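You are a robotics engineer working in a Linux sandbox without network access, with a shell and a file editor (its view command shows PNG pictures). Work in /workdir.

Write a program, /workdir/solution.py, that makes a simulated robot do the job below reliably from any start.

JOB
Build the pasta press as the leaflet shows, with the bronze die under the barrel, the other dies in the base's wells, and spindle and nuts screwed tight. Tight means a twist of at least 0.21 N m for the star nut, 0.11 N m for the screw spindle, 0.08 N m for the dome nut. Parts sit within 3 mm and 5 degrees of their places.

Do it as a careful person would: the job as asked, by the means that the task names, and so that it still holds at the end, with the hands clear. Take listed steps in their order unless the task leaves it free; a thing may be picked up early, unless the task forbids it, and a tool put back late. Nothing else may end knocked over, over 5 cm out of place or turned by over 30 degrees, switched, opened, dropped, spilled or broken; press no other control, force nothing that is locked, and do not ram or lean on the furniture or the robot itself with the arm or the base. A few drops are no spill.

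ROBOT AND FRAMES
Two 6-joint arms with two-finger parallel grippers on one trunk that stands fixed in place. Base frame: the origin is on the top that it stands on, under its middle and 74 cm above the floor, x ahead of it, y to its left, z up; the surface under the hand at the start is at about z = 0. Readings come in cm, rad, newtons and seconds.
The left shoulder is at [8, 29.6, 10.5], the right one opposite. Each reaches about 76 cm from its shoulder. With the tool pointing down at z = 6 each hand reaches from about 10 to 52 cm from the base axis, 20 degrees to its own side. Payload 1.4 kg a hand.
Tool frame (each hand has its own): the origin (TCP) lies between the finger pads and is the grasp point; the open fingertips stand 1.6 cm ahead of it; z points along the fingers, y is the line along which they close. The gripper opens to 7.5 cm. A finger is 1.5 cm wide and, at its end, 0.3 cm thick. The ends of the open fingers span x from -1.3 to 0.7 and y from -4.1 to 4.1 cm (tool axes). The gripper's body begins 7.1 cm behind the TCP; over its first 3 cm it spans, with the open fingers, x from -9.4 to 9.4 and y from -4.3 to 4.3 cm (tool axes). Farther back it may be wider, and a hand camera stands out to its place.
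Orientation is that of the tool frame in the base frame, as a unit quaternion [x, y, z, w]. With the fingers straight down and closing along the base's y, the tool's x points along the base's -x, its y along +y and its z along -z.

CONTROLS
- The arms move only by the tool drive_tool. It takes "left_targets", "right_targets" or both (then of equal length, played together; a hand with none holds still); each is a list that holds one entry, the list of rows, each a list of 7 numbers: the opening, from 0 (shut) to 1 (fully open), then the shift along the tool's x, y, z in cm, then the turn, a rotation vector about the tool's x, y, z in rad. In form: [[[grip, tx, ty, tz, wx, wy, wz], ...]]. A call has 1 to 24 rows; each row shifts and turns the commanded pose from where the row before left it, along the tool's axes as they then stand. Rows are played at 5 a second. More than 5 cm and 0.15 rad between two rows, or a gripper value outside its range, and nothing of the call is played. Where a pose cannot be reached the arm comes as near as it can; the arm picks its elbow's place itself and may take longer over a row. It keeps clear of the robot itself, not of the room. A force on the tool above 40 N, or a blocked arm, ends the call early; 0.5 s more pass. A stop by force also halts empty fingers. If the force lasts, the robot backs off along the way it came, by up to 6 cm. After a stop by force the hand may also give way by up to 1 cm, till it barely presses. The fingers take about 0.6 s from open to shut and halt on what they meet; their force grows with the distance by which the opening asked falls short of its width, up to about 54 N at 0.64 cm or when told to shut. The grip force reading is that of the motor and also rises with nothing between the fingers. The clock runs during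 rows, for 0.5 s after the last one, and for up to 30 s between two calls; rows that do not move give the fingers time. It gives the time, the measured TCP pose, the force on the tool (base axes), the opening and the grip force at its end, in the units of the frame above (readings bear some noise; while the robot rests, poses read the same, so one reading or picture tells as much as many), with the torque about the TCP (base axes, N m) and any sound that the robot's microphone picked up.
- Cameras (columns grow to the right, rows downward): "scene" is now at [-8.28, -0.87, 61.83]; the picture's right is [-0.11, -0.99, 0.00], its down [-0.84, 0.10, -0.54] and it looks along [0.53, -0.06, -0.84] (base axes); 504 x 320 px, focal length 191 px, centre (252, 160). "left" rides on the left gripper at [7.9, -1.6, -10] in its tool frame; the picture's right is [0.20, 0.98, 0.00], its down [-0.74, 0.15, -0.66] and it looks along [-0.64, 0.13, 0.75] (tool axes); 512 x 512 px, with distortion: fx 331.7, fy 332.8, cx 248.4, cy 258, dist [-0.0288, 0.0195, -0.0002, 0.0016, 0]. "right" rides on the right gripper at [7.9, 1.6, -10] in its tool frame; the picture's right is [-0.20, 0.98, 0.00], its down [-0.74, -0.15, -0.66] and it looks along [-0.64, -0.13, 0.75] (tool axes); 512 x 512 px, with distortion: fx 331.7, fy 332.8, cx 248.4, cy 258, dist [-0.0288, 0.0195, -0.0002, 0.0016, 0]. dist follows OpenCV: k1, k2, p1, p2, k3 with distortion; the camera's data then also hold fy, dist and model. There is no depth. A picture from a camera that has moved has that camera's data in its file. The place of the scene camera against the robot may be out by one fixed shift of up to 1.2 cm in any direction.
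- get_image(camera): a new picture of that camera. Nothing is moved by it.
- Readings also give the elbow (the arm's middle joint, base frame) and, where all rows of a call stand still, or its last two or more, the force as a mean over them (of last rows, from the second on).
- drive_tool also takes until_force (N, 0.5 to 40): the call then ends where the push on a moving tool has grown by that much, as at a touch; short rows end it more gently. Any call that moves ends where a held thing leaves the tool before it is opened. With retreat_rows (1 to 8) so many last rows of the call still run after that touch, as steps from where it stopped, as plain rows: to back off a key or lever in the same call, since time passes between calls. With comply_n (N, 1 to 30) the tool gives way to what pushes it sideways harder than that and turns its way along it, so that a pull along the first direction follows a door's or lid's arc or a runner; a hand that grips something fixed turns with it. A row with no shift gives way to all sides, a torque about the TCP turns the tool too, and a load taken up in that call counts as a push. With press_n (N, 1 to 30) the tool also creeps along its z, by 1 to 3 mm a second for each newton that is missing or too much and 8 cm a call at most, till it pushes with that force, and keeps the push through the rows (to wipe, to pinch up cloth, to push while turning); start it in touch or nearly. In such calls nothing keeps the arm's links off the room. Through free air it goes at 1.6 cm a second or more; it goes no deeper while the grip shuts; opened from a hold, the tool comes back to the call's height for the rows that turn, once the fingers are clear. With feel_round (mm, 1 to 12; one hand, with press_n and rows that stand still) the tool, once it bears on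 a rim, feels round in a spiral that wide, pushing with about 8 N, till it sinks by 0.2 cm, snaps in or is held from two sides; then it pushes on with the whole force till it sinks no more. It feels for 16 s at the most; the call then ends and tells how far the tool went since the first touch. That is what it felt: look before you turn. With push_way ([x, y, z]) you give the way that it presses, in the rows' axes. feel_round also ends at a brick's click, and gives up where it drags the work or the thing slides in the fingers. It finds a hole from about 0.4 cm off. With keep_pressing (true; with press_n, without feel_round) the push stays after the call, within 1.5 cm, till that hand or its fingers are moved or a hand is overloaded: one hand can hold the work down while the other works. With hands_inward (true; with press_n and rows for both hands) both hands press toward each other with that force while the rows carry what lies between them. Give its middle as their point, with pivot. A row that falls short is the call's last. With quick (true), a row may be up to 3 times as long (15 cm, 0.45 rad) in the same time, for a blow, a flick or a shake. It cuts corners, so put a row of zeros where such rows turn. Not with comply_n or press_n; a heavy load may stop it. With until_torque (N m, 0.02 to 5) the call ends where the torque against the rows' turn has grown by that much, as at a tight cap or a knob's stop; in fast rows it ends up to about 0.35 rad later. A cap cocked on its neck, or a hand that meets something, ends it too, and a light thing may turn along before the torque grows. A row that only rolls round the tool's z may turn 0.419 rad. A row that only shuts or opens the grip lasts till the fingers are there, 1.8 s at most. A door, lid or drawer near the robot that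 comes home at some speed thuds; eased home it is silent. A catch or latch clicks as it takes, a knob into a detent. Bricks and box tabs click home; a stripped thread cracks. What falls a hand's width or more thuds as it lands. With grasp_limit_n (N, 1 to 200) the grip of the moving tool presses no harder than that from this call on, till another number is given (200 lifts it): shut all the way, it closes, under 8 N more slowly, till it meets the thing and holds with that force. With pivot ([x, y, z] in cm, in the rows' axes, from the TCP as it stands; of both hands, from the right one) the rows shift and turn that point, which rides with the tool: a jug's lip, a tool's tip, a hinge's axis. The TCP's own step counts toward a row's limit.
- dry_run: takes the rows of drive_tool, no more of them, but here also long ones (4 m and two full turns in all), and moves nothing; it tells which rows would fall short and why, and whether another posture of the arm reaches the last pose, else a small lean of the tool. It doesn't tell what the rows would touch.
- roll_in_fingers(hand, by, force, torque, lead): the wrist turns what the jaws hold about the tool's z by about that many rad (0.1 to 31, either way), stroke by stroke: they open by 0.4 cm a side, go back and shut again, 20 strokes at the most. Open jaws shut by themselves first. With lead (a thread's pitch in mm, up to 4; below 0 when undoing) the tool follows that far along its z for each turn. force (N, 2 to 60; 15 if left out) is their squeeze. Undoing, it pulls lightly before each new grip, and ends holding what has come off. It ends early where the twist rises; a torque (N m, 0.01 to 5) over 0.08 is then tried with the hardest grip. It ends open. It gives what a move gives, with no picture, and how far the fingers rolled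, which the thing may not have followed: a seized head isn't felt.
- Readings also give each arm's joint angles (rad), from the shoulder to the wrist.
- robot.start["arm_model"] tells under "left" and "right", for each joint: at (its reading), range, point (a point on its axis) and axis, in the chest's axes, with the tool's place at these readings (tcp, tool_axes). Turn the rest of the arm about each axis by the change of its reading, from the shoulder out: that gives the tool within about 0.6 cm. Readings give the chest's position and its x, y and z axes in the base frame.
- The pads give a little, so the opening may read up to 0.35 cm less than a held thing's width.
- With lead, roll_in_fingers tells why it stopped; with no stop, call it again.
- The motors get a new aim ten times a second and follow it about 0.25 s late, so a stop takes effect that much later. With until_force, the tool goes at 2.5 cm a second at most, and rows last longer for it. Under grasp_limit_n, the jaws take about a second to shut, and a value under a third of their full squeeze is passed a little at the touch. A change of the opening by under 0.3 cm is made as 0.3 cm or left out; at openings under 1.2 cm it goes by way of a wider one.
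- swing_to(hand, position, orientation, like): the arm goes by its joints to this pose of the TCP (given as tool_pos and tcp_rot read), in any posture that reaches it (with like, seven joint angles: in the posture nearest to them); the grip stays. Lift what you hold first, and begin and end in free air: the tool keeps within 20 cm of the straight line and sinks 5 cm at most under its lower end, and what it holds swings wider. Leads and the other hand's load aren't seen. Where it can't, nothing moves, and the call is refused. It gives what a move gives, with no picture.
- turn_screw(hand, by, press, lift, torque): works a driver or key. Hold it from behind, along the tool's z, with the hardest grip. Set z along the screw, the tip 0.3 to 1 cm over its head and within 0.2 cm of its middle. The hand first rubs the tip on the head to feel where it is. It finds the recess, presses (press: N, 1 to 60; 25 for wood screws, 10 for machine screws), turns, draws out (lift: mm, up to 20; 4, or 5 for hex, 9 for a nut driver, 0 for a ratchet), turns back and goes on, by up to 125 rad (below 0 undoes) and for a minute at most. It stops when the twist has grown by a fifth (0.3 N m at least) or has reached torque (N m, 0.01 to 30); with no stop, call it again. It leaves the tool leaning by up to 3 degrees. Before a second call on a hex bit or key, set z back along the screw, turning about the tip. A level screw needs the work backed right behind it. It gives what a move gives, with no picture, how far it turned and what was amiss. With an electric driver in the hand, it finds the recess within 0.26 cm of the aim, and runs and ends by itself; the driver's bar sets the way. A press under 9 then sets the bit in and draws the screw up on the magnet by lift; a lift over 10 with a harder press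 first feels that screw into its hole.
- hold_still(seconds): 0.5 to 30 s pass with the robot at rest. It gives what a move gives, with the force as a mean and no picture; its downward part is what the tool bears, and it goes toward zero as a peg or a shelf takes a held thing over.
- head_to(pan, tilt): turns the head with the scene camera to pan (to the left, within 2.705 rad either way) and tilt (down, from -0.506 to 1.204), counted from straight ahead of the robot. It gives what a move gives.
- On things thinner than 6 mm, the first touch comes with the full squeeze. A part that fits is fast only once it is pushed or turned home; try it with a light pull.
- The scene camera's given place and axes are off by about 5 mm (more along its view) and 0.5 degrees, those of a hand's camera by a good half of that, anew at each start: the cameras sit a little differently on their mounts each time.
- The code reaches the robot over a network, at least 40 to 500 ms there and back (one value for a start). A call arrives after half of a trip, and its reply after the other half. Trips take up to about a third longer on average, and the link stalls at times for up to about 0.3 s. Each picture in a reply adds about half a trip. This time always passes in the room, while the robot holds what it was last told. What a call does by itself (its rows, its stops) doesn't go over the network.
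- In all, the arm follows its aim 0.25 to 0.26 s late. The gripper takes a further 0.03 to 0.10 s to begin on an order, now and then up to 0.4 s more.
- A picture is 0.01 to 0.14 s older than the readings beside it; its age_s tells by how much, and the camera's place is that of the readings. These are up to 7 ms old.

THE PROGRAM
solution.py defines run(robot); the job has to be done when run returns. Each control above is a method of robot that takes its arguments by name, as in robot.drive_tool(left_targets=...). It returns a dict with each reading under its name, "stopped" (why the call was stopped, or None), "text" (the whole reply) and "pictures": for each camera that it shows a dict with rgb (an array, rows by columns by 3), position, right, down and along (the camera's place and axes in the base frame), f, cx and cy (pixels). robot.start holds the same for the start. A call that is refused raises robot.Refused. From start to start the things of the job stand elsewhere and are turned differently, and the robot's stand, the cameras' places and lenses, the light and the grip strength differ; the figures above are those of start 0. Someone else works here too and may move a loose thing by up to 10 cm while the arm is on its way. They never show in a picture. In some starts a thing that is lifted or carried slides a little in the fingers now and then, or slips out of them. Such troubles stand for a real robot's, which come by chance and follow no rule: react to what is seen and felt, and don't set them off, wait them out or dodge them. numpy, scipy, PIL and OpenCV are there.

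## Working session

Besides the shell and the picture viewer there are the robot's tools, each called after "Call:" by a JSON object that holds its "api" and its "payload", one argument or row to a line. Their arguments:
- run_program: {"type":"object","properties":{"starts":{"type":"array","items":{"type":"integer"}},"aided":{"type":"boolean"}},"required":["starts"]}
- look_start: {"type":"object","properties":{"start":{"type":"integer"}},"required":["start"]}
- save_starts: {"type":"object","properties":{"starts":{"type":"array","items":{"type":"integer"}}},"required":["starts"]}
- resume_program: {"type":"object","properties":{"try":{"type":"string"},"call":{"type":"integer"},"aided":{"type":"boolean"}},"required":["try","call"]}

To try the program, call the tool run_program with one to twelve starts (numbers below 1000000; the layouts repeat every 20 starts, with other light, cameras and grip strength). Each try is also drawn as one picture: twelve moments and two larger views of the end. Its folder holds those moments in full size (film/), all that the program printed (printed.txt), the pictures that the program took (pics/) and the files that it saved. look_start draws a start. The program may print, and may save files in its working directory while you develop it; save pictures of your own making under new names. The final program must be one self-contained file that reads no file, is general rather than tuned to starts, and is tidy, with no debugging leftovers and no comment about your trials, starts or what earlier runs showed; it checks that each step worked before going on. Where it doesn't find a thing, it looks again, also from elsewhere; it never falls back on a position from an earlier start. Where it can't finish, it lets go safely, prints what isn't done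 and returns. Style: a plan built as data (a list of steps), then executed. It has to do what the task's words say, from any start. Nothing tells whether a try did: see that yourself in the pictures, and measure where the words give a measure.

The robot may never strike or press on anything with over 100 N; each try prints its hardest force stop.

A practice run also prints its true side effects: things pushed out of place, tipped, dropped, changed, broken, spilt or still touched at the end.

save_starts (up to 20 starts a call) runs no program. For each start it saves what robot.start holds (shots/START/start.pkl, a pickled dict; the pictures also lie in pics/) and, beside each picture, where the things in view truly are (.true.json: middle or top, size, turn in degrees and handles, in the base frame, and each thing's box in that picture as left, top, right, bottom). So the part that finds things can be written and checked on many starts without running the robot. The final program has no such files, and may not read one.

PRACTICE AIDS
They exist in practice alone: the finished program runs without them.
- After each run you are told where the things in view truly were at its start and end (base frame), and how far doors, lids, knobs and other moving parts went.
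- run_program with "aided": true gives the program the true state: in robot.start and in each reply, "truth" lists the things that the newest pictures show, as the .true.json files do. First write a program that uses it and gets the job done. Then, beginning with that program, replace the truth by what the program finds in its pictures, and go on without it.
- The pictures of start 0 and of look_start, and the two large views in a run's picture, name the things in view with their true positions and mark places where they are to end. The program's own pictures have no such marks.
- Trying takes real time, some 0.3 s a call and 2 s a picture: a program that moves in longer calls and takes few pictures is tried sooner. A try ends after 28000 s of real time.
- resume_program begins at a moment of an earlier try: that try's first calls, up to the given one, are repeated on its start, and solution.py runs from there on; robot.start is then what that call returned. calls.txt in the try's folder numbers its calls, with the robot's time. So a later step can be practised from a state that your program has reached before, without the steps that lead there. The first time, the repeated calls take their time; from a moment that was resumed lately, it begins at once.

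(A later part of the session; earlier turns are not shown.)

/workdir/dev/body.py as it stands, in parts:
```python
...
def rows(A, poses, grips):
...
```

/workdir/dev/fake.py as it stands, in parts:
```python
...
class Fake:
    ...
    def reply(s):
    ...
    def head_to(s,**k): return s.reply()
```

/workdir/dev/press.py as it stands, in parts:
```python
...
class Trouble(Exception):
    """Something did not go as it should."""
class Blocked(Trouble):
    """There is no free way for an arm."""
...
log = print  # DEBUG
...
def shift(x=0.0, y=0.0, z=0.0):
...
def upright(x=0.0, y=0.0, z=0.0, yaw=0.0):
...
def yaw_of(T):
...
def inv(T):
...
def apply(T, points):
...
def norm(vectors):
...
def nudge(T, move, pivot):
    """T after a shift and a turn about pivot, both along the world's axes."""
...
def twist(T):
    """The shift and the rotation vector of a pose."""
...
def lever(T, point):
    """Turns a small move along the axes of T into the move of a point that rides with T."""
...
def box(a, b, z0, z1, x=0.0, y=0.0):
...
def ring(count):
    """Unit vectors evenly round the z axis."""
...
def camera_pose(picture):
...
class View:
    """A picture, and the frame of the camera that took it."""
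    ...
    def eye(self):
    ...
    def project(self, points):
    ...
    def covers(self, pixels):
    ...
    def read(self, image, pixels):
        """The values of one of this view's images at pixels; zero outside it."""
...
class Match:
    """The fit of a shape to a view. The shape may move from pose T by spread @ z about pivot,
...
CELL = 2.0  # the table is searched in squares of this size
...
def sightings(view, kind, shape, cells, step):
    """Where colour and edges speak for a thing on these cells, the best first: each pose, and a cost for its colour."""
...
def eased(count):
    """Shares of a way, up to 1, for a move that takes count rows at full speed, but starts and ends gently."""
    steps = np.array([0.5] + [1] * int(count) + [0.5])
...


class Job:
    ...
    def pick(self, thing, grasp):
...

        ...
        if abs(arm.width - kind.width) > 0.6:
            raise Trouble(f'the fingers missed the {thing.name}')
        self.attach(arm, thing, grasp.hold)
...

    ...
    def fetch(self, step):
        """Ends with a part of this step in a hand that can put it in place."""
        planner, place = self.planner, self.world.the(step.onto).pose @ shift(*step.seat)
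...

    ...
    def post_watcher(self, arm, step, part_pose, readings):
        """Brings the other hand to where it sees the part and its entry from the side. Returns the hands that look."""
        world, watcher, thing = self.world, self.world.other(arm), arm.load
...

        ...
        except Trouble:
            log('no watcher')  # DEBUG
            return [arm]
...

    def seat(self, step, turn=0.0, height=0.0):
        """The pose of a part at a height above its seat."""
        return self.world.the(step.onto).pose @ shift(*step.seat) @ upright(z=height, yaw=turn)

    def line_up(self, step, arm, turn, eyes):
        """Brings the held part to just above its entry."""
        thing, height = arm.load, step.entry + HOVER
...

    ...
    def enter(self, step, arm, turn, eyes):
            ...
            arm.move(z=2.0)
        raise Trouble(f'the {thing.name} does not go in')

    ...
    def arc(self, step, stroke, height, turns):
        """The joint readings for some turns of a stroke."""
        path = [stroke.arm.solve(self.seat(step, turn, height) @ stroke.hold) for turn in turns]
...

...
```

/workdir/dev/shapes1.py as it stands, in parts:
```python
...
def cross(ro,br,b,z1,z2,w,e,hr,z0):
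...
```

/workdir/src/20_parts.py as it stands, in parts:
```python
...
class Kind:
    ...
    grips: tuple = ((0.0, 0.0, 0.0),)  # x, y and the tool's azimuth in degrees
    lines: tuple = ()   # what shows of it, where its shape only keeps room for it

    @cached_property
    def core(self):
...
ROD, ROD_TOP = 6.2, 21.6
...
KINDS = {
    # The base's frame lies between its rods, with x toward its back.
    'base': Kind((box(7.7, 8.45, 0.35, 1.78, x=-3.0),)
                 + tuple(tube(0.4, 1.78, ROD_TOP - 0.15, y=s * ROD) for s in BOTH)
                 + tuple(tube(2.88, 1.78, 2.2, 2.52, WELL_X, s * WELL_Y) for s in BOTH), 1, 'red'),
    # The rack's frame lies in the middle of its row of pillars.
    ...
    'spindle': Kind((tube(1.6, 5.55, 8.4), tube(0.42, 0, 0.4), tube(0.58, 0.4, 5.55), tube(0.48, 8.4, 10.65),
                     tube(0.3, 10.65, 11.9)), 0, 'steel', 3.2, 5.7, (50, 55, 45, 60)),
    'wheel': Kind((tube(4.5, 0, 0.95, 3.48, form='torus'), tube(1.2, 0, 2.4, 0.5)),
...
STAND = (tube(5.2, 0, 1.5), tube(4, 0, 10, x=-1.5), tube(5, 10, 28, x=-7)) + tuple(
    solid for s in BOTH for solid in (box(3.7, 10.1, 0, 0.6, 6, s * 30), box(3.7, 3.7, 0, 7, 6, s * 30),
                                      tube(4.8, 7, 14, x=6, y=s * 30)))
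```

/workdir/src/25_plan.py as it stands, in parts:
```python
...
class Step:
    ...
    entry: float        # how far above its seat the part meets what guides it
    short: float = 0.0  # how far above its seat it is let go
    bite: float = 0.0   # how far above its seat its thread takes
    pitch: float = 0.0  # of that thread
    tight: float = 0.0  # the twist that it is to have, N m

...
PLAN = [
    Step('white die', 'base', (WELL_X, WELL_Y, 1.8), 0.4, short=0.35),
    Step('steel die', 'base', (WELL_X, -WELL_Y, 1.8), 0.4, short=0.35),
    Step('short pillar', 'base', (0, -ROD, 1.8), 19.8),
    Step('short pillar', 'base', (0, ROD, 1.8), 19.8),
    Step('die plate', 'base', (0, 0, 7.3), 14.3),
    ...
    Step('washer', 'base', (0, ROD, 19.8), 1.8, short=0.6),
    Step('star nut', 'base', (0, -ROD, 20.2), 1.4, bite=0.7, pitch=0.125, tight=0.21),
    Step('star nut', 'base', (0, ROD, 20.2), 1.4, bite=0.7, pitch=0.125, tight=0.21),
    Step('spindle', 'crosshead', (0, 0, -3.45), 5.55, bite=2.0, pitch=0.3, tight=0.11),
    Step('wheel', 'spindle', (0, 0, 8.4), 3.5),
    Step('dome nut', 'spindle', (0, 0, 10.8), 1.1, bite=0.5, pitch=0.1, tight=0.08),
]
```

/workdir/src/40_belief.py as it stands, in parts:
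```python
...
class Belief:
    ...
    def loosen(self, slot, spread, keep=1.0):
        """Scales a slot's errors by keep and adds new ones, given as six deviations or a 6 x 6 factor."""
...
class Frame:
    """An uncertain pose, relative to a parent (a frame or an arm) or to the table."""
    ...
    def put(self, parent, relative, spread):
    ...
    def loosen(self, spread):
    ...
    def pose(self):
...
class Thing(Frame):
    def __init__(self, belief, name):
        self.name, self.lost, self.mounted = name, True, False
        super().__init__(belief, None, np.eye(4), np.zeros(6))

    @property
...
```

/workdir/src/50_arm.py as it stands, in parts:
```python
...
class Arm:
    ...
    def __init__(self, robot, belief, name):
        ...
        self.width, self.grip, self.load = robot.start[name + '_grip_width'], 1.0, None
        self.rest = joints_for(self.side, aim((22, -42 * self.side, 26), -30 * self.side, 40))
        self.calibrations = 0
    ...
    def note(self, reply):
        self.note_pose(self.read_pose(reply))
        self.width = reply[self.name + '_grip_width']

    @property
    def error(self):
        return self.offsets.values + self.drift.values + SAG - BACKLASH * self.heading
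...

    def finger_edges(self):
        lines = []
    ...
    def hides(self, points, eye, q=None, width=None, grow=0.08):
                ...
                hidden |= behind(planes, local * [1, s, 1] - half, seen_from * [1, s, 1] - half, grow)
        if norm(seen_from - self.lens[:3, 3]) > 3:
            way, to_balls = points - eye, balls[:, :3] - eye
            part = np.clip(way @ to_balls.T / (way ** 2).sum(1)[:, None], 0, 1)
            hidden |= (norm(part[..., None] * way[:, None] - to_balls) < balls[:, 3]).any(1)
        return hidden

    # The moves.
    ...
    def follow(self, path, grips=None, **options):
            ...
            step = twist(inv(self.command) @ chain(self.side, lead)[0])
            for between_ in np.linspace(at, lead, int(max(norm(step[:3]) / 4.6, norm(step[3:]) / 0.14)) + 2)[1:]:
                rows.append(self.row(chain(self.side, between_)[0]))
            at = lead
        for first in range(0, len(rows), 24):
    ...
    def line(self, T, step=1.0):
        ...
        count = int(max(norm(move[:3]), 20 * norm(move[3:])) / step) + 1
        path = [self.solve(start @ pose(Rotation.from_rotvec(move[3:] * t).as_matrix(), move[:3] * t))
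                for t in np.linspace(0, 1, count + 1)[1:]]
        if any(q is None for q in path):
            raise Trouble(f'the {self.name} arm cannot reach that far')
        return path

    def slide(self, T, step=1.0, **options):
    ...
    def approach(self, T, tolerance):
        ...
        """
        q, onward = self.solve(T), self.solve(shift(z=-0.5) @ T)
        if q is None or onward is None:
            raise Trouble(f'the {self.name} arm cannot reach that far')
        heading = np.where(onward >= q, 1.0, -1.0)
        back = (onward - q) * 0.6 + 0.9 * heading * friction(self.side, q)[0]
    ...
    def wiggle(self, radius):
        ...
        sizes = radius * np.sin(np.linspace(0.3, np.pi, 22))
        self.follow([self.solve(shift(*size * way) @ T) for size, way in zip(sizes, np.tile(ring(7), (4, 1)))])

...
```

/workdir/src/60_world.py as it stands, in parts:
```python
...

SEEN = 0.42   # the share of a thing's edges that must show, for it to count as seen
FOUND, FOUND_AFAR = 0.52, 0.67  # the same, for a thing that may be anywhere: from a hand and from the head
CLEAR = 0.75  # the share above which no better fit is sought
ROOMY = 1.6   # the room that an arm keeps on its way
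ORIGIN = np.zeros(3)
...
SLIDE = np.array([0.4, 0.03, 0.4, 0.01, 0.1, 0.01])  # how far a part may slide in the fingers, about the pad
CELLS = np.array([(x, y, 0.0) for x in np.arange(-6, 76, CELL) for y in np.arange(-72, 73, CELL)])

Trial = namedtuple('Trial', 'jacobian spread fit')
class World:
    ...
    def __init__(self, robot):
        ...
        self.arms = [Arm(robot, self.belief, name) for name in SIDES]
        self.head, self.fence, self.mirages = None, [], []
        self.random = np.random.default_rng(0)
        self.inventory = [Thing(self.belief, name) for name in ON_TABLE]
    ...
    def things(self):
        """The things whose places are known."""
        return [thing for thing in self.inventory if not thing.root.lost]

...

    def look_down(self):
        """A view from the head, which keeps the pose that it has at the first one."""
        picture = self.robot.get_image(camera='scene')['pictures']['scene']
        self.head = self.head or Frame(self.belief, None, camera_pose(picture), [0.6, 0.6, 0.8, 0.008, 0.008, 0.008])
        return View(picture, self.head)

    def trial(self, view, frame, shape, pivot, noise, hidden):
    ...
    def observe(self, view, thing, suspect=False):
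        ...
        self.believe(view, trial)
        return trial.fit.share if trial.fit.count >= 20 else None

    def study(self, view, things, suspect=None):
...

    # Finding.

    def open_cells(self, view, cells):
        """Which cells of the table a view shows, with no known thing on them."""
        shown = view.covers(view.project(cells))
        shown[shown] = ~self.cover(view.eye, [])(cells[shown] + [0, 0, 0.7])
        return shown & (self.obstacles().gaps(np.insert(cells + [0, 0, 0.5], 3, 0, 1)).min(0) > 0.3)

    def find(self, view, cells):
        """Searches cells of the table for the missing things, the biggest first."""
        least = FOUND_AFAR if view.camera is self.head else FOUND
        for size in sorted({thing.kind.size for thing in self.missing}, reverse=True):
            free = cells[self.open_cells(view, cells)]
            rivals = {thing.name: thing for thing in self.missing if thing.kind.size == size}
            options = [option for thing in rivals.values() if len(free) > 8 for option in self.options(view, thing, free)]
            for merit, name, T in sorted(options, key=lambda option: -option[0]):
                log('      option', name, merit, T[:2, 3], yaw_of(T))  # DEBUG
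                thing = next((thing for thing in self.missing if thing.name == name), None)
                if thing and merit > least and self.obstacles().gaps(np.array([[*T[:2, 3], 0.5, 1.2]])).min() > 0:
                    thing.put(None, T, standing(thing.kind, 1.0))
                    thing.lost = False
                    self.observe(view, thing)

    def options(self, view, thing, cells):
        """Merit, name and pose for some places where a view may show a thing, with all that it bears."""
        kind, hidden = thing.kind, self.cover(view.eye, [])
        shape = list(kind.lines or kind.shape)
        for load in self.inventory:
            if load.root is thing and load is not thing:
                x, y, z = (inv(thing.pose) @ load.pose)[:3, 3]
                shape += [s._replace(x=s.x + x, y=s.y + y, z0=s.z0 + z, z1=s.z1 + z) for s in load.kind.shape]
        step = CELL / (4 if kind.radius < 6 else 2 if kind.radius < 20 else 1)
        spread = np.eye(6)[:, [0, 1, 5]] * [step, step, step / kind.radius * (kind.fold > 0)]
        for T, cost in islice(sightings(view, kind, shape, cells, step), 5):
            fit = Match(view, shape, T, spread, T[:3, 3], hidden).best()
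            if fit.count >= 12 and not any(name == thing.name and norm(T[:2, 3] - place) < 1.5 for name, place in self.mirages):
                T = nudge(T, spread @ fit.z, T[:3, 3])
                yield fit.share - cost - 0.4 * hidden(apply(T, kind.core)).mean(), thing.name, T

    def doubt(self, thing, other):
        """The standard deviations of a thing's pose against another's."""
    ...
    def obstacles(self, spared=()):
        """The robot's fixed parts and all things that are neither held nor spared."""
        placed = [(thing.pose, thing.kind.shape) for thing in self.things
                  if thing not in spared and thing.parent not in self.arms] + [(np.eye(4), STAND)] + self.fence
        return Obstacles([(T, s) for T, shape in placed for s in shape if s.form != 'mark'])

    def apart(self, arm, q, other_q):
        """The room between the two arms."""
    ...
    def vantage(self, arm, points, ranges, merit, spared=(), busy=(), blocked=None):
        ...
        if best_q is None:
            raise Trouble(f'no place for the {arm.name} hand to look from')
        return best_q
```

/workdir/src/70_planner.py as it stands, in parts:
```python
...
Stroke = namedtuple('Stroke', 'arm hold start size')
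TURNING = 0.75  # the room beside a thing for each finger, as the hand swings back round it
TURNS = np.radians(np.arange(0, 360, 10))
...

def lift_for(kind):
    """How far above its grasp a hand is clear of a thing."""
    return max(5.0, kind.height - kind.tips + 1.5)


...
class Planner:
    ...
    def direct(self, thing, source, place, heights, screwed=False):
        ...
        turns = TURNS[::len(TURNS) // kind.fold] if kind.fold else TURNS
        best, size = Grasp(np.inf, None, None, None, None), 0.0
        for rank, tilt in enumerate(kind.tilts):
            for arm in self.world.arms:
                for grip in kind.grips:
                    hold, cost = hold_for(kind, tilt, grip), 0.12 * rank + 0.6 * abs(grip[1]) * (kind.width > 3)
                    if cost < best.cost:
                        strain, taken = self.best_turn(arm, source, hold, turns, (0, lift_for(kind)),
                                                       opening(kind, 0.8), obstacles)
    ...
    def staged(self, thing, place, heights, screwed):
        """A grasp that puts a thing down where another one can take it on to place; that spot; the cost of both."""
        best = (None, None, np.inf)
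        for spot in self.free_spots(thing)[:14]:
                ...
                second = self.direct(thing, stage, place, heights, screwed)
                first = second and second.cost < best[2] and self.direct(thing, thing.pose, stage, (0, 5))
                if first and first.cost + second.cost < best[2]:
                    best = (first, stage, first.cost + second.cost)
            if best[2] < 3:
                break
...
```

```bash
cd /workdir && python3 - <<'E'
def sub(path, pairs):
    s=open(path).read()
    for a,b in pairs:
        assert s.count(a)==1,(path,a,s.count(a))
        s=s.replace(a,b)
    open(path,'w').write(s)

sub('src/25_plan.py',[
("""    short: float = 0.0  # how far above its seat it is let go
    bite: float = 0.0   # how far above its seat its thread takes
    pitch: float = 0.0  # of that thread
""","""    short: float = 0.0  # how far above its seat it is let go, or its thread takes
    pitch: float = 0.0  # of that thread
"""),
("1.4, bite=0.7, pitch=0.125, tight=0.21),\n    Step('star nut', 'base', (0, ROD, 20.2), 1.4, bite=0.7,","1.4, short=0.7, pitch=0.125, tight=0.21),\n    Step('star nut', 'base', (0, ROD, 20.2), 1.4, short=0.7,"),
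("(0, 0, -3.45), 5.55, bite=2.0, pitch=0.3,","(0, 0, -3.35), 5.45, short=1.08, pitch=0.175,"),
("1.1, bite=0.5, pitch=0.1,","1.05, short=0.85, pitch=0.1,"),
])

sub('src/40_belief.py',[
("""        self.name, self.lost, self.mounted = name, True, False
""","""        self.name, self.lost, self.mounted = name, True, False
        self.home = None  # the parent that it was taken from, and its pose there
"""),
])

sub('src/50_arm.py',[
("""    def finger_edges(self):""","""    def reach(self, T):
        q = self.solve(T)
        if q is None:
            raise Trouble(f'the {self.name} arm cannot reach that far')
        return q

    def finger_edges(self):"""),
("""        if norm(seen_from - self.lens[:3, 3]) > 3:
            way, to_balls = points - eye, balls[:, :3] - eye
            part = np.clip(way @ to_balls.T / (way ** 2).sum(1)[:, None], 0, 1)
            hidden |= (norm(part[..., None] * way[:, None] - to_balls) < balls[:, 3]).any(1)
        return hidden
""","""        if norm(seen_from - self.lens[:3, 3]) < 3:
            balls = balls[:len(LINK_BALLS) - 7]
        way, to_balls = points - eye, balls[:, :3] - eye
        part = np.clip(way @ to_balls.T / (way ** 2).sum(1)[:, None], 0, 1)
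        return hidden | (norm(part[..., None] * way[:, None] - to_balls) < balls[:, 3]).any(1)
"""),
("""            for between_ in np.linspace(at, lead, int(max(norm(step[:3]) / 4.6, norm(step[3:]) / 0.14)) + 2)[1:]:
                rows.append(self.row(chain(self.side, between_)[0]))
""","""            count = max(norm(step[:3]) / 4.6, norm(step[3:]) / (0.3 if options.get('quick') else 0.14))
            rows += [self.row(chain(self.side, part)[0]) for part in np.linspace(at, lead, int(count) + 2)[1:]]
"""),
("""        path = [self.solve(start @ pose(Rotation.from_rotvec(move[3:] * t).as_matrix(), move[:3] * t))
                for t in np.linspace(0, 1, count + 1)[1:]]
        if any(q is None for q in path):
            raise Trouble(f'the {self.name} arm cannot reach that far')
        return path
""","""        return [self.reach(start @ pose(Rotation.from_rotvec(move[3:] * t).as_matrix(), move[:3] * t))
                for t in np.linspace(0, 1, count + 1)[1:]]
"""),
("""        q, onward = self.solve(T), self.solve(shift(z=-0.5) @ T)
        if q is None or onward is None:
            raise Trouble(f'the {self.name} arm cannot reach that far')
""","""        q, onward = self.reach(T), self.reach(shift(z=-0.5) @ T)
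"""),
("self.follow([self.solve(shift(*size * way) @ T)","self.follow([self.reach(shift(*size * way) @ T)"),
])

s=open('src/60_world.py').read()
a=s.index("    # Finding."); b=s.index("    def doubt(self")
s=s[:a]+'''    # Finding.

    def free_cells(self):
        return self.obstacles().gaps(np.insert(CELLS + [0, 0, 0.5], 3, 0, 1)).min(0) > 0.3

    def open_cells(self, view):
        """Which cells of the table a view shows, with no known thing on them."""
        shown = self.free_cells() & view.covers(view.project(CELLS))
        shown[shown] = ~self.cover(view.eye, [])(CELLS[shown] + [0, 0, 0.7])
        return shown

    def forget(self, thing):
        """Gives a thing up for lost. From afar, it is not believed to be at the same place again."""
        log('forget', thing.name)  # DEBUG
        thing.lost = True
        if thing.name not in BULKY:
            self.mirages.append((thing.name, thing.pose[:2, 3]))

    def review(self, view):
        """Checks all things against a view, and searches it for the missing ones."""
        afar = view.camera is self.head
        for thing, share in self.study(view, self.things).items():
            checked = thing.parent is None and thing.name != 'leaflet' and (afar or thing.name not in BULKY)
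            if checked and share is not None and share < (SEEN if afar else GONE):
                self.forget(thing)
        for thing in self.missing:
            if thing.parent and not afar and (self.observe(view, thing, suspect=True) or 0) > FOUND:
                thing.lost = False
        for size in sorted({thing.kind.size for thing in self.missing}, reverse=True):
            self.find(view, [thing for thing in self.missing if thing.kind.size == size], FOUND_AFAR if afar else FOUND)
        self.enclose()

    def find(self, view, things, least):
        """Searches the open table for things that might be taken for each other."""
        cells = CELLS[self.open_cells(view)]
        kinds = {thing.name: thing for thing in things if len(cells) > 8}
        options = [option for thing in kinds.values() for option in self.options(view, thing, cells)]
        for merit, name, T in sorted(options, key=lambda option: -option[0]):
            log('      option', name, merit, T[:2, 3], yaw_of(T))  # DEBUG
            thing = next((thing for thing in things if thing.name == name and thing.lost), None)
            mirage = view.camera is self.head and any(seen == name and norm(T[:2, 3] - place) < 1.5
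                                                      for seen, place in self.mirages)
            if thing and merit > least and not mirage and self.obstacles().gaps(np.array([[*T[:2, 3], 0.5, 1.2]])).min() > 0:
                log('found', name, merit, T[:2, 3], yaw_of(T))  # DEBUG
                thing.put(None, T, standing(thing.kind, 1.0))
                thing.lost = False
                self.observe(view, thing)

    def options(self, view, thing, cells):
        """Merit, name and pose for some places where a view may show a thing, with all that it bears."""
        kind, hidden = thing.kind, self.cover(view.eye, [])
        shape = list(kind.lines or kind.shape)
        for load in self.inventory:
            if load.root is thing and not load.lost:
                x, y, z = (inv(thing.pose) @ load.pose)[:3, 3]
                shape += [s._replace(x=s.x + x, y=s.y + y, z0=s.z0 + z, z1=s.z1 + z) for s in load.kind.shape]
        step = CELL / (4 if kind.radius < 6 else 2 if kind.radius < 20 else 1)
        spread = np.eye(6)[:, [0, 1, 5]] * [step, step, step / kind.radius * (kind.fold > 0)]
        for T, cost in islice(sightings(view, kind, shape, cells, step), 5):
            fit = Match(view, shape, T, spread, T[:3, 3], hidden).best()
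            if fit.count >= 12:
                T = nudge(T, spread @ fit.z, T[:3, 3])
                yield fit.share - cost - 0.4 * hidden(apply(T, kind.core)).mean(), thing.name, T

    def enclose(self):
        """Widens the fence ahead of the robot, which keeps the arms near the things and so off the room's walls."""
        for arm in self.arms:
            self.bounds = np.maximum(self.bounds, (arm.body(arm.rest, FULL_WIDTH).links[:, :3] @ AHEAD.T).max(0) + 8)
        for thing in self.things:
            if thing.parent is None and thing.name != 'leaflet':
                self.bounds = np.maximum(self.bounds, (apply(thing.pose, thing.kind.skin) @ AHEAD.T).max(0) + 12)

'''+s[b:]
open('src/60_world.py','w').write(s)
sub('src/60_world.py',[
("""SEEN = 0.42   # the share of a thing's edges that must show, for it to count as seen
FOUND, FOUND_AFAR = 0.52, 0.67  # the same, for a thing that may be anywhere: from a hand and from the head
CLEAR = 0.75  # the share above which no better fit is sought
""","""# Shares of a thing's edges that show in a picture.
GONE = 0.3         # below this it has left its place
SEEN = 0.42        # above this it is at its place
FOUND = 0.52       # above this it counts as found where a hand searches for it
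FOUND_AFAR = 0.67  # the same for the head
CLEAR = 0.75       # above this no better fit is sought

"""),
("""CELLS = np.array([(x, y, 0.0) for x in np.arange(-6, 76, CELL) for y in np.arange(-72, 73, CELL)])
""","""GRID = np.array([[(x, y, 0.0) for y in np.arange(-72, 73, CELL)] for x in np.arange(-2, 80, CELL)])
CELLS = GRID.reshape(-1, 3)
AHEAD = ring(24)[np.arange(-4, 5)]  # the ways in which the fence closes the table off
BULKY = ('base', 'rack', 'leaflet')  # no hand searches while one of these is unknown
"""),
("""        self.head, self.fence, self.mirages = None, [], []
""","""        self.head, self.gaze = Frame(self.belief, None, np.eye(4), np.zeros(6)), None
        self.bounds, self.mirages = np.zeros(len(AHEAD)), []
"""),
("if not thing.root.lost]","if not (thing.lost or thing.root.lost)]"),
('''    def look_down(self):
        """A view from the head, which keeps the pose that it has at the first one."""
        picture = self.robot.get_image(camera='scene')['pictures']['scene']
        self.head = self.head or Frame(self.belief, None, camera_pose(picture), [0.6, 0.6, 0.8, 0.008, 0.008, 0.008])
        return View(picture, self.head)
''','''    def look_down(self, gaze):
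        """A view from the head at a pan and a tilt."""
        if gaze != self.gaze:
            self.robot.head_to(pan=gaze[0], tilt=gaze[1])
        picture = self.robot.get_image(camera='scene')['pictures']['scene']
        if gaze != self.gaze:
            self.head.put(None, camera_pose(picture), [0.6, 0.6, 0.8, 0.008, 0.008, 0.008])
        self.gaze = gaze
        return View(picture, self.head)
'''),
("""        return trial.fit.share if trial.fit.count >= 20 else None
""","""        return trial.fit.share if trial.fit.count >= (12 if view.camera is self.head else 20) else None
"""),
('''        """The robot's fixed parts and all things that are neither held nor spared."""''','''        """The robot's fixed parts, the fence, and all things that are neither held nor spared."""'''),
(""" + [(np.eye(4), STAND)] + self.fence
""",""" + [(np.eye(4), STAND)]
        placed += [(upright(yaw=np.arctan2(y, x)), [box(20, 200, 0, 200, x=bound + 20)])
                   for (x, y, _), bound in zip(AHEAD, self.bounds) if bound]
"""),
])

sub('src/70_planner.py',[
("""TURNING = 0.75 ""","""TURNING = 0.9 """),
('''def lift_for(kind):
    """How far above its grasp a hand is clear of a thing."""
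    return max(5.0, kind.height - kind.tips + 1.5)
''','''def lift_for(thing):
    """How far above its grasp a hand first comes to a thing."""
    return 2.0 if thing.root.name == 'base' else max(5.0, thing.kind.height - thing.kind.tips + 1.5)
'''),
("""        best, size = Grasp(np.inf, None, None, None, None), 0.0
""","""        best, size = Grasp(np.inf, None, None, None, None), 0.0
        off_table = shift(z=max(0.12 - kind.tips - source[2, 3], 0))
"""),
("""                    hold, cost = hold_for(kind, tilt, grip), 0.12 * rank + 0.6 * abs(grip[1]) * (kind.width > 3)
""","""                    hold = off_table @ hold_for(kind, tilt, grip)
                    cost = 0.12 * rank + 0.6 * abs(grip[1]) * (kind.width > 3)
"""),
("(0, lift_for(kind)),","(0, lift_for(thing)),"),
])
sub('src/20_parts.py',[
("""    lines: tuple = ()   # what shows of it, where its shape only keeps room for it
""","""    lines: tuple = ()   # what shows of it, where its shape only keeps room for it
    stands: bool = True  # on the bare table
"""),
("0, 'steel', 3.2, 5.7, (50, 55, 45, 60)),","0, 'steel', 3.2, 5.7, (50, 55, 45, 60), stands=False),"),
])
E
cat > src/75_scout.py <<'E'


# ---------------------------------------------------------------- getting about and finding things

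GAZES = ((0.0, 1.03), (0.45, 0.95), (-0.45, 0.95), (0.0, 0.8))  # pans and tilts of the head
SEARCH_VIEWS = 12


class Scout:
    """Brings the arms from place to place and keeps track of the things."""

    def __init__(self, robot):
        self.world = World(robot)

    def park(self, arm):
        self.world.travel(arm, arm.rest)

    def go(self, arm, goal, busy=(), width=None):
        """Brings an arm to joint readings; the other arm makes way for them, and for those in busy."""
        world, other = self.world, self.world.other(arm)
        if any(world.apart(arm, q, other.q) < ROOMY for q in [goal, *busy]):
            self.park(other)
        try:
            world.travel(arm, goal, width)
        except Blocked:
            self.park(other)
            world.travel(arm, goal, width)

    def glance(self, arms, thing):
        """Looks at a thing and its neighbours from these hands; tells the best share of each that is in sight."""
        world, shares = self.world, {}
        for arm in arms:
            for other, share in world.study(world.look(arm), world.near(thing.middle, 9), thing).items():
                if share is not None:
                    shares[other] = max(share, shares.get(other, 0))
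        return shares

    def inspect(self, arms, thing):
        """A glance that makes sure that the thing, and what stands on the table round it, are at their places."""
        for other, share in self.glance(arms, thing).items():
            if share < (SEEN if other is thing else GONE * (other.parent is None)) and other.name != 'leaflet':
                if other.name not in BULKY and other.parent not in self.world.arms:
                    self.world.forget(other)
                raise Trouble(f'the {other.name} is not where it should be')

    def overview(self):
        """Parks the arms and goes over the table with the head. Tells which cells it has seen."""
        world, seen = self.world, False
        for arm in world.arms:
            self.go(arm, arm.rest)
        for gaze in GAZES:
            view = world.look_down(gaze)
            world.review(view)
            seen = seen | world.open_cells(view)
            if not any(world.the(name).lost for name in BULKY):
                break
        if world.the('base').lost or world.the('rack').lost:
            raise Trouble('the base or the rack is nowhere to be seen')
        return seen

    def peer(self, point, arms):
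        """Goes over the table round a point with the first of these hands that can. Tells which cells it has seen."""
        world, points = self.world, point + np.vstack([7 * ring(8), ORIGIN])
        for arm in arms:
            try:
                goal = world.vantage(arm, points, (24, 42), lambda eye: (eye - point)[2] / norm(eye - point) ** 1.5,
                                     [thing for thing in world.near(point, 0) if thing.name != 'leaflet'], [world.other(arm).q])
                self.go(arm, goal)
            except Blocked:
                continue
            view = world.look(arm)
            world.review(view)
            return world.open_cells(view)
        return False

    def search(self):
        """Looks for all that is missing: where it was last, then where it has been looked for least."""
        world = self.world
        hope = np.where(self.overview(), 0.1, 1.0) * np.exp(-(norm(CELLS - world.the('base').middle) / 45) ** 2)
        clues = [thing for thing in world.missing if thing.pose[:2, 3].any()]
        for thing in clues:
            hope *= 1 + 30 * np.exp(-(norm(CELLS - thing.middle) / 14) ** 2)
        for _ in range(SEARCH_VIEWS):
            if all(thing.name == 'leaflet' for thing in world.missing):
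                return
            hope *= world.free_cells()
            likeliest = np.argmax(cv2.GaussianBlur(hope.reshape(GRID.shape[:2]), (0, 0), 3).ravel() * (hope > 0))
            point = clues.pop().middle if clues else CELLS[likeliest]
            log('search', [thing.name for thing in world.missing], point)  # DEBUG
            seen = self.peer(point, sorted(world.arms, key=lambda arm: norm(arm.foot[:3, 3] - point)))
            hope *= np.where(seen, 0.1, 1.0) * np.where(norm(CELLS - point) < 7, 0.3, 1.0)

    def survey(self):
        """Finds the things. Looking at some of them from each hand also tells the errors of that arm."""
        world = self.world
        for arm in world.arms:
            arm.rise()
        self.overview()
        for arm in world.arms:
            things = [thing for thing in world.things if thing.parent is None and thing.name != 'leaflet']
            base = world.the('base').pose[:3, 3]
            outermost = min(things, key=lambda thing: arm.side * thing.middle[1]).pose[:3, 3]
            for point in np.linspace(outermost, base, 3):
                self.peer(point, [arm])
            self.park(arm)
        if world.missing:
            self.search()
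E
cat > src/80_job.py <<'E'


# ---------------------------------------------------------------- handling the parts

HOVER = 0.5  # how far above its entry a part is lined up
SLIP = np.array([0.12, 0.02, 0.12, 0.004, 0.03, 0.004])  # how a part may sit in the fingers, about the pad
AIMS = [ORIGIN, ORIGIN, *0.11 * ring(5)[[0, 2, 4, 1, 3]]]  # at which a part is tried, from the middle of its entry


class Fitter(Scout):
    """Takes parts and puts them in their places."""

    def __init__(self, robot):
        super().__init__(robot)
        self.planner = Planner(self.world)
        self.grasp = None  # by which a part is held

    def seat(self, step, turn=0.0, height=0.0):
        """The pose of a part at a height above its seat."""
        return self.world.the(step.onto).pose @ shift(*step.seat) @ upright(z=height, yaw=turn)

    def miss(self, step, thing):
        """How far a part is from its seat: sideways, in height, and in tilt."""
        T = inv(self.seat(step)) @ thing.pose
        return norm(T[:2, 3]), T[2, 3], norm(T[:2, 2])

    def height(self, step, thing):
        return self.miss(step, thing)[1]

    def tool(self, step, height, offset=ORIGIN):
        """The pose of the tool that holds its part at a height above the seat."""
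        return shift(*offset) @ self.seat(step, self.grasp.turn, height) @ inv(self.grasp.arm.load.relative)

    # Taking and letting go.

    def hover(self, thing, grasp):
        """Brings the open hand over a thing and looks. Tells whether the grasp can still be had."""
        arm, heights, width = grasp.arm, (0, lift_for(thing)), opening(thing.kind, 0.8)
        low, high = (arm.reach(shift(z=height) @ thing.pose @ grasp.hold) for height in heights)
        self.go(arm, high, [low], width)
        thing.loosen(standing(thing.kind, 0.1, 0.02, 0))
        self.inspect([arm], thing)
        return self.planner.strain(arm, thing.pose @ grasp.hold, heights, width, self.world.obstacles([thing])) < np.inf

    def take(self, thing, grasp):
        """Comes down on a thing and shuts the fingers. From then on it rides with the hand, midway between them."""
        arm = grasp.arm

        def tool(height):
            return shift(z=height) @ thing.pose @ grasp.hold
        arm.slide(tool(lift_for(thing) - 1))
        arm.slide(tool(1.0))
        self.inspect([arm], thing)
        arm.approach(tool(0), [0.2, 0.2, 0.12])
        arm.set_width(0)
        log('gripped', arm.width, 'off', twist(inv(tool(0)) @ arm.pose))  # DEBUG
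        if abs(arm.width - thing.kind.width) > 0.6:
            self.world.forget(thing)
            raise Trouble(f'the fingers missed the {thing.name}')
        relative = inv(arm.pose) @ thing.pose
        thing.home = thing.parent, thing.relative
        thing.put(arm, shift(y=-(relative @ grasp.hold @ PAD)[1, 3]) @ relative, np.zeros(6))
        arm.load, self.grasp = thing, grasp
        self.doubt_hold(SLIP + [0, 0.03, 0, 0.01, 0, 0.01])

    def doubt_hold(self, spread=SLIP):
        thing = self.grasp.arm.load
        thing.loosen(lever(inv(thing.relative) @ PAD, ORIGIN) @ np.diag(spread))

    def let_go(self, parent, relative, spread):
        arm, thing = self.grasp.arm, self.grasp.arm.load
        thing.put(parent, relative, spread)
        arm.load = self.grasp = None
        arm.set_width(opening(thing.kind, 0.4))

    def set_down(self, spot):
        """Stands the held thing on the table."""
        arm, thing = self.grasp.arm, self.grasp.arm.load

        def tool(height):
            return shift(z=height) @ spot @ inv(thing.relative)
        self.go(arm, arm.reach(tool(3)), [arm.reach(tool(0))])
        self.doubt_hold()
        self.glance([arm], thing)
        arm.slide(tool(0.8))
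        arm.slide(tool(-0.1), step=0.3)
        self.let_go(None, upright(*thing.pose[:2, 3], 0, yaw_of(thing.pose)), standing(thing.kind, 0.2, 0.05))
        self.inspect([arm], thing)

    def candidates(self, step):
        """The parts that a step may use: one that is at the press already, or else the loose ones."""
        loose = [thing for thing in self.world.things if thing.name == step.part and not thing.mounted]
        return [thing for thing in loose if thing.root.name == 'base'] or loose

    def fetch(self, step):
        """Ends with a part of this step in a hand that can put it in place."""
        for _ in range(6):
            thing, grasp, spot = self.planner.choose(step, self.candidates(step), self.seat(step))
            log('grasp', grasp.arm.name, grasp.cost, np.degrees(np.arccos(-grasp.hold[2, 2])), spot is not None)  # DEBUG
            if not self.hover(thing, grasp):
                continue
            lift, at_press = lift_for(thing), thing.root.name == 'base'
            self.take(thing, grasp)
            if not at_press:
                grasp.arm.move(z=lift, step=0.8)
            if spot is None:
                return
            self.set_down(spot @ upright(yaw=grasp.turn))
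        raise Trouble(f'no hand gets hold of the {step.part}')

    # Fitting.

    def post_watcher(self, step, readings):
        """Brings the other hand to where it sees the part and its entry from the side. Returns the hands that look."""
        world, arm = self.world, self.grasp.arm
        watcher, skin = world.other(arm), arm.load.kind.skin[arm.load.kind.skin[:, 2] < 2.5]
        points = apply(self.seat(step, self.grasp.turn, step.entry + HOVER),
                       np.concatenate([skin, skin[skin[:, 2] < 0.1] - [0, 0, HOVER + 0.3]]))
        middle = points.mean(0)
        own = (arm.chain(readings[0])[0] @ arm.camera.relative)[:3, 3] - middle

        def merit(eye):
            ray = eye - middle
            across = norm(np.cross(own / norm(own), ray / norm(ray)))
            return across ** 2 / norm(ray) * np.exp(-3 * (ray[2] / norm(ray) - 0.35) ** 2)
        try:
            goal = world.vantage(watcher, points, (18, 30), merit, [arm.load, world.the(step.onto)], readings + [arm.q],
                                 lambda eye: arm.hides(points, eye, readings[0]))
            world.travel(watcher, goal, FULL_WIDTH)
        except Blocked:
            log('no watcher')  # DEBUG
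            return [arm]
        return [arm, watcher]

    def line_up(self, step, eyes, offset):
        """Brings the held part to just above its entry."""
        arm, thing, height = self.grasp.arm, self.grasp.arm.load, step.entry + HOVER
        self.doubt_hold()
        self.inspect(eyes, thing)
        for _ in range(3):
            arm.approach(self.tool(step, height, offset), [0.08, 0.08, 0.2])
            self.inspect(eyes, thing)
            miss = twist(inv(shift(*offset) @ self.seat(step, self.grasp.turn, height)) @ thing.pose)
            log('miss', miss, 'sd', self.world.doubt(thing, self.world.the(step.onto)))  # DEBUG
            if norm(miss[:2]) < 0.1 and norm(miss[3:5]) < 0.02 and (thing.kind.fold != 2 or abs(miss[5]) < 0.01):
                break

    def guided(self, step):
        """Whether the held part has gone onto or into its guide. If it only stands on it, it is lifted off."""
        arm, thing = self.grasp.arm, self.grasp.arm.load
        aside, height, _ = self.miss(step, thing)
        if aside > 1.5 or height > step.entry + HOVER:
            return False
        if height < max(step.entry - 0.55, 0.2):
            return True
        arm.move(z=step.entry + HOVER + 0.3 - (inv(self.seat(step)) @ arm.chain(arm.goal)[0] @ thing.relative)[2, 3])
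        log('lifted', self.height(step, thing) - step.entry)  # DEBUG
        return step.pitch > 0 and self.height(step, thing) < step.entry + 0.2  # a thread that has taken holds it back

    def present(self, step):
        """Carries the held part to its entry and starts it there. Returns the hands that look at it."""
        arm, thing, turn = self.grasp.arm, self.grasp.arm.load, self.grasp.turn
        busy = [arm.reach(self.tool(step, height)) for height in step.heights[::-1]]
        if step.pitch:
            busy += [arm.solve(self.seat(step, turn - size, step.short) @ inv(thing.relative)) for size in (0.5, 1.0)]
        busy = [q for q in busy if q is not None]
        self.go(arm, busy[0], busy)
        eyes = self.post_watcher(step, busy)
        depth = max(step.entry - 0.9, step.short - 0.3)
        for offset in AIMS:
            self.line_up(step, eyes, offset)
            arm.move(z=depth - self.height(step, thing), step=0.25)
            log('in', self.height(step, thing) - depth)  # DEBUG
            if self.height(step, thing) > max(depth + 0.25, step.short + 0.1):
                arm.wiggle(0.25)
                log('wiggled', self.height(step, thing) - depth)  # DEBUG
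            self.doubt_hold()
            self.inspect(eyes, thing)
            log('seen', twist(inv(self.seat(step, turn, depth)) @ thing.pose))  # DEBUG
            if self.guided(step):
                return eyes
        raise Trouble(f'the {thing.name} does not go in')

    def lower(self, step):
        """Slides the held part down its guide, to where it is let go or its thread takes."""
        arm, thing = self.grasp.arm, self.grasp.arm.load
        aside, height, _ = self.miss(step, thing)
        if height > step.short + 0.8:
            arm.slide(self.tool(step, step.short + 0.5), step=0.6, until_force=15)
        elif aside > 0.13 and not step.pitch:
            arm.approach(self.tool(step, max(step.short, 0.25)), [0.08, 0.08, 0.2])
        if self.height(step, thing) > step.short - 0.1:
            arm.slide(self.tool(step, step.short - 0.25), step=0.3)
        if self.height(step, thing) > step.short + 0.4:
            arm.wiggle(0.2)
        log('down', twist(inv(self.seat(step, self.grasp.turn, step.short)) @ thing.pose))  # DEBUG
        if self.height(step, thing) > step.short + 0.7:
            raise Trouble(f'the {thing.name} sticks on its way down')

    def seated(self, step, thing):
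        aside, height, tilt = self.miss(step, thing)
        return aside < 0.27 and abs(height) < 0.3 and tilt < 0.075

    def mount(self, step, thing):
        """Notes that a part is in its place for good."""
        place = inv(self.world.the(step.onto).pose) @ thing.pose
        thing.put(self.world.the(step.onto), upright(*place[:2, 3], step.seat[2], yaw_of(place)),
                  standing(thing.kind, 0.04, 0.005))
        thing.mounted = True
        self.world.the('base').loosen(standing(KINDS['base'], 0.03, 0.003, 0))

    def bring(self, step):
        """Ends with a part held at the end of its guide. Returns the hands that look at it."""
        if not self.grasp:
            self.fetch(step)
        eyes = [self.grasp.arm] if self.guided(step) else self.present(step)
        self.lower(step)
        return eyes

    def insert(self, step):
        """Does a step without a thread."""
        placed = [thing for thing in self.candidates(step) if not self.grasp and self.seated(step, thing)]
        if not placed:
            eyes = self.bring(step)
            placed = [self.grasp.arm.load]
            self.let_go(self.world.the(step.onto), shift(*step.seat) @ upright(yaw=self.grasp.turn),
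                        [0.1, 0.1, 0.2, 0.02, 0.02, 0.01])
            self.inspect(eyes, placed[0])
            log('check', np.array(self.miss(step, placed[0])))  # DEBUG
            if not self.seated(step, placed[0]):
                raise Trouble(f'the {step.part} does not sit right')
        self.mount(step, placed[0])


# ---------------------------------------------------------------- screwing

RUN_UP = 0.06          # by which a hand swings back past the start of a stroke
BRISK, GENTLE = 0.2, 0.07  # turns for each row


def eased(count):
    """Shares of a way, up to 1, for a move that takes count rows at full speed, but starts and ends gently."""
    steps = np.array([0.5] + [1] * int(count) + [0.5])
    return np.cumsum(steps) / steps.sum()


class Screwer(Fitter):
    """Turns threaded parts by strokes: the whole hand swings round the thread's axis."""

    def arc(self, step, stroke, height, turns):
        """The joint readings for some turns of a stroke."""
        return [stroke.arm.reach(self.seat(step, turn, height) @ stroke.hold) for turn in turns]

    def turned(self, step, stroke):
        """How far the hand has come in a stroke."""
        middle = self.seat(step, stroke.start - stroke.size / 2)
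        return stroke.size / 2 - yaw_of(inv(middle) @ stroke.arm.pose @ inv(stroke.hold))

    def twist_felt(self, step, arm):
        """The twist about the thread's axis as last read, with the arm's own friction."""
        return arm.torque[2] + np.cross((arm.pose - self.seat(step))[:3, 3] / 100, arm.force)[2]

    def swing_back(self, step, stroke, height):
        """Swings the open fingers back past the start of a stroke and up to it, so that the arm has no slack."""
        arm, size = stroke.arm, self.turned(step, stroke) + RUN_UP
        turns = np.append(RUN_UP - size * (1 - eased(abs(size) / BRISK)), RUN_UP * np.array([1, 0.5, 0, 0]))
        path = [arm.goal] + self.arc(step, stroke, height, stroke.start + turns)
        arm.follow(path, [opening(KINDS[step.part], TURNING) / FULL_WIDTH] * len(path), quick=True)
        arm.trim = arm.trim + 0.6 * (arm.goal - arm.q)

    def twist_on(self, step, stroke, height, brisk):
        """Turns the part in the fingers through a stroke. Tells whether its twist ended that."""
        turns = stroke.start - stroke.size * eased(stroke.size / (BRISK if brisk else GENTLE))
        try:
            stroke.arm.follow(self.arc(step, stroke, height, turns), quick=brisk,
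                              until_torque=step.tight + (0.25 if brisk else 0.12))
        except Halted:
            return True
        return False

    def tighten(self, step, stroke, height, idle):
        """Turns on by little steps till the twist is well over tight. Tells whether it came to that."""
        done = self.turned(step, stroke)
        for turn in stroke.start - np.arange(done + 0.02, min(done + 0.4, stroke.size + 0.05), 0.02):
            stroke.arm.follow(self.arc(step, stroke, height, [turn] * 3))
            log('   more', np.degrees(self.turned(step, stroke) - done), self.twist_felt(step, stroke.arm), idle)  # DEBUG
            if self.twist_felt(step, stroke.arm) > idle + 1.7 * step.tight + 0.08:
                return True
        return False

    def start_thread(self, step):
        """Sets a part on its thread and turns it as far as the hand that has brought it can. Returns part and hand."""
        eyes = self.bring(step)
        arm, thing = self.grasp.arm, self.grasp.arm.load
        height = min(self.height(step, thing), step.short)
        stroke = Stroke(arm, inv(thing.relative), self.grasp.turn, min(self.grasp.swing, 1.0))
        self.twist_on(step, stroke, height - 0.25, brisk=False)
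        self.let_go(self.world.the(step.onto), shift(*step.seat) @ upright(z=height, yaw=stroke.start - self.turned(step, stroke)),
                    [0.05, 0.05, 0.2, 0.02, 0.02, 0.1])
        self.inspect(eyes, thing)
        log('started', np.array(self.miss(step, thing)))  # DEBUG
        return thing, arm

    def screw(self, step):
        """Does a step with a thread."""
        thing, arm = self.start_thread(step)
        height = reckoned = min(self.height(step, thing), step.short)
        stroke = self.planner.stroke(thing, self.seat(step), (0, height), arm)
        arm, frictions = stroke.arm, [0.12]
        log('stroke', arm.name, np.degrees(np.arccos(-stroke.hold[2, 2])), np.degrees(stroke.size))  # DEBUG
        busy = self.arc(step, stroke, height, stroke.start - np.linspace(0, stroke.size, 6))
        self.go(arm, busy[0], busy, opening(thing.kind, TURNING))
        for count in range(int((step.short / step.pitch + 3) * 2 * np.pi / stroke.size)):
            if count % 4 == 0:
                thing.loosen(standing(thing.kind, 0.01, 0.5, 0.12))
                self.glance([arm], thing)
                height = np.clip(self.height(step, thing), 0, step.short)
            self.swing_back(step, stroke, height)
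            arm.follow([arm.goal], [0.0])
            if abs(arm.width - thing.kind.width) > 0.7:
                self.world.forget(thing)
                raise Trouble(f'the fingers missed the {thing.name}')
            stopped = self.twist_on(step, stroke, height, brisk=min(height, reckoned) > 1.3 * step.pitch + 0.06)
            sunk = step.pitch * self.turned(step, stroke) / (2 * np.pi)
            height, reckoned = max(height - sunk, 0), reckoned - sunk
            log('   turned', count, stopped, np.degrees(self.turned(step, stroke)), height, reckoned, self.twist_felt(step, arm))  # DEBUG
            if not stopped:
                frictions.append(self.twist_felt(step, arm))
            elif self.tighten(step, stroke, height, np.clip(np.median(frictions), 0.08, 0.25)):
                break
        else:
            raise Trouble(f'the {thing.name} does not get tight')
        arm.set_width(opening(thing.kind, TURNING))
        thing.loosen(standing(thing.kind, 0.01, 0.5, 0.2))
        self.glance([arm], thing)
        log('check', np.array(self.miss(step, thing)))  # DEBUG
        if self.height(step, thing) > 0.45:
            raise Trouble(f'the {thing.name} binds before it is down')
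        self.mount(step, thing)


# ---------------------------------------------------------------- the whole job

TRIES = 6


class Job(Screwer):
    """Carries out steps, and sets right what goes wrong in them."""

    def do(self, step):
        for failures in range(TRIES):
            try:
                if failures:
                    self.recover(step, failures)
                return self.screw(step) if step.pitch else self.insert(step)
            except (Trouble, self.world.robot.Refused) as trouble:
                print(f'{step.part}: {trouble}')
                log('TROUBLE', trouble)  # DEBUG
        raise Trouble(f'the {step.part} failed {TRIES} times')

    def free_fingers(self, step):
        """Opens fingers that are shut on nothing or on a part of the press, and takes note of a part that has fallen."""
        if self.grasp:
            arm, thing = self.grasp.arm, self.grasp.arm.load
            arm.set_width(0)
            if arm.width < thing.kind.width - 0.7:
                self.let_go(*self.landing(step, thing), standing(thing.kind, 0.2))
                thing.lost = True
        for arm in self.world.arms:
            if arm.grip == 0 and not arm.load:
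                arm.set_width(min(arm.width + 1.6, FULL_WIDTH))

    def landing(self, step, thing):
        """The parent and the pose that a part most likely has once it has fallen from where it was held."""
        parent, relative = thing.home
        if self.miss(step, thing)[0] < 0.6:
            return self.world.the(step.onto), shift(*step.seat) @ upright(z=step.short * (step.pitch > 0), yaw=self.grasp.turn)
        if parent and norm((parent.pose @ relative - thing.pose)[:2, 3]) < 2:
            return parent, relative
        return None, upright(*thing.pose[:2, 3], 0, yaw_of(thing.pose))

    def recover(self, step, failures):
        """Makes ready for another try: looks at everything anew, and gives up a hold that has not served."""
        self.free_fingers(step)
        if self.grasp and self.guided(step):
            return
        self.search()
        if self.grasp and failures > 1 and self.grasp.arm.load.kind.stands:
            self.set_down(self.planner.spot_for(self.grasp.arm))

    def withdraw(self, step):
        """Lets go of whatever is held and takes the hands away."""
        self.free_fingers(step)
        if self.grasp and self.guided(step):
            self.let_go(*self.landing(step, self.grasp.arm.load), np.zeros(6))
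        elif self.grasp:
            self.set_down(self.planner.spot_for(self.grasp.arm))
        for arm in self.world.arms:
            self.go(arm, arm.rest)


def run(robot):
    job, done = Job(robot), 0
    try:
        job.survey()
        for step in PLAN:
            log('STEP', done, step.part)  # DEBUG
            job.do(step)
            done += 1
        print('The press is built.')
    except (Trouble, robot.Refused) as trouble:
        print(f'Stopped, as {trouble}. Not done:', ', '.join(step.part for step in PLAN[done:]))
    try:
        job.withdraw(PLAN[min(done, len(PLAN) - 1)])
    except (Trouble, robot.Refused) as trouble:
        print(f'The hands are not clear, as {trouble}.')
E
python3 - <<'E'
def sub(path, pairs):
    s=open(path).read()
    for a,b in pairs:
        assert s.count(a)==1,(path,a,s.count(a))
        s=s.replace(a,b)
    open(path,'w').write(s)
sub('/workdir/src/50_arm.py',[
("""        self.width = reply[self.name + '_grip_width']

""","""        self.width = reply[self.name + '_grip_width']
        self.force, self.torque = reply[self.name + '_force'], reply[self.name + '_wrist_torque']

"""),
("""        self.rest = joints_for""","""        self.force = self.torque = np.zeros(3)
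        self.rest = joints_for"""),
])
sub('/workdir/src/60_world.py',[("raise Trouble(f'no place for the","raise Blocked(f'no place for the")])
s=open('/workdir/src/70_planner.py').read()
s+='''
    def choose(self, step, things, place):
        """One of these things, a grasp, and the spot on the table by way of which it has to go, if any."""
        plans = [(thing, self.direct(thing, thing.pose, place, step.heights, step.pitch > 0), None) for thing in things]
        if not any(grasp for _, grasp, _ in plans):
            plans = [(thing, *self.staged(thing, place, step.heights, step.pitch > 0)) for thing in things
                     if thing.kind.stands and thing.root.name != 'base']
        if not any(grasp for _, grasp, _ in plans):
            raise Trouble(f'no hand can bring the {step.part} to its place' if things else f'the {step.part} is missing')
        return min((plan for plan in plans if plan[1]), key=lambda plan: plan[1].cost)

    def spot_for(self, arm):
        """A pose on the table to which a hand can bring what it holds."""
        thing, obstacles = arm.load, self.world.obstacles()
        for spot in self.free_spots(thing):
            strain, turn = self.best_turn(arm, shift(*spot), inv(thing.relative), TURNS, (0.6, 3),
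                                          opening(thing.kind, 0.4), obstacles)
            if strain < 2.4:
                return upright(*spot, turn)
        raise Trouble(f'no place to put the {thing.name} down')
'''
s=s.replace('''can take it on to place; that spot; the cost of both."""
        best = (None, None, np.inf)''','''can take it on to place, and that spot."""
        best, least = (None, None), np.inf''')
s=s.replace('''                first = second and second.cost < best[2] and self.direct(thing, thing.pose, stage, (0, 5))
                if first and first.cost + second.cost < best[2]:
                    best = (first, stage, first.cost + second.cost)
            if best[2] < 3:''','''                first = second and second.cost < least and self.direct(thing, thing.pose, stage, (0, 5))
                if first and first.cost + second.cost < least:
                    best, least = (first, stage), first.cost + second.cost
            if least < 3:''')
open('/workdir/src/70_planner.py','w').write(s)
E
cd /workdir; python3 build.py; python3 -c "import sys; sys.path.insert(0,'dev'); import press"; python3 - <<'E'
import pickle
f=open('/workdir/runs/024_start101/calls.pkl','rb')
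while True:
    n,k,r,i=pickle.load(f)
    if i==621: print({a:b for a,b in r.items() if a not in('pictures','truth','text')}); print(r['text']); break
E
```

```text
{'stopped': None, 't': 1364.5, 'left_tool_pos': [33.55, 9.93, 22.82], 'left_tcp_rot': [0.183, 0.916, -0.078, 0.347], 'left_force': [-0.1, -4.0, -2.2], 'left_wrist_torque': [0.22, -0.03, 0.49], 'left_grip_width': 3.1, 'left_grip_force': 60.1, 'left_joint angles': [0.688, -0.171, 0.0, 1.689, 0.913, 1.751, 0.229], 'left_elbow': [4.1, 31.6, 36.5], 'right_tool_pos': [21.88, -42.22, 25.9], 'right_tcp_rot': [0.251, 0.905, -0.091, 0.331], 'right_force': [0.3, 0.4, 1.2], 'right_wrist_torque': [-0.02, 0.0, 0.02], 'right_grip_width': 7.5, 'right_grip_force': 0.2, 'right_joint angles': [-0.724, -0.581, 0.0, 1.775, 1.257, 1.45, -0.141], 'right_elbow': [-3.39, -21.7, 32.6], "left joints allow a turn about the tool's z of": [2.269, -1.92], 'chest position': [-0.0, -0.0, 10.5], 'chest axes': [[1.0, 0.0, 0.0], [0.0, 1.0, 0.0], [0.0, 0.0, 1.0]], 'head pan, tilt': [-0.024, 1.005], 'real': 8.868605852127075}
t: 1364.5
left_tool_pos: [33.55, 9.93, 22.82]
left_tcp_rot: [0.183, 0.916, -0.078, 0.347]
left_force: [-0.1, -4.0, -2.2]
left_wrist_torque: [0.22, -0.03, 0.49]
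left_grip_width: 3.1
left_grip_force: 60.1
left_joint angles: [0.688, -0.171, 0.0, 1.689, 0.913, 1.751, 0.229]
left_elbow: [4.1, 31.6, 36.5]
right_tool_pos: [21.88, -42.22, 25.9]
right_tcp_rot: [0.251, 0.905, -0.091, 0.331]
right_force: [0.3, 0.4, 1.2]
right_wrist_torque: [-0.02, 0.0, 0.02]
right_grip_width: 7.5
right_grip_force: 0.2
right_joint angles: [-0.724, -0.581, 0.0, 1.775, 1.257, 1.45, -0.141]
right_elbow: [-3.39, -21.7, 32.6]
left joints allow a turn about the tool's z of: [2.269, -1.92]
chest position: [-0.0, -0.0, 10.5]
chest axes: [[1.0, 0.0, 0.0], [0.0, 1.0, 0.0], [0.0, 0.0, 1.0]]
head pan, tilt: [-0.024, 1.005]
```

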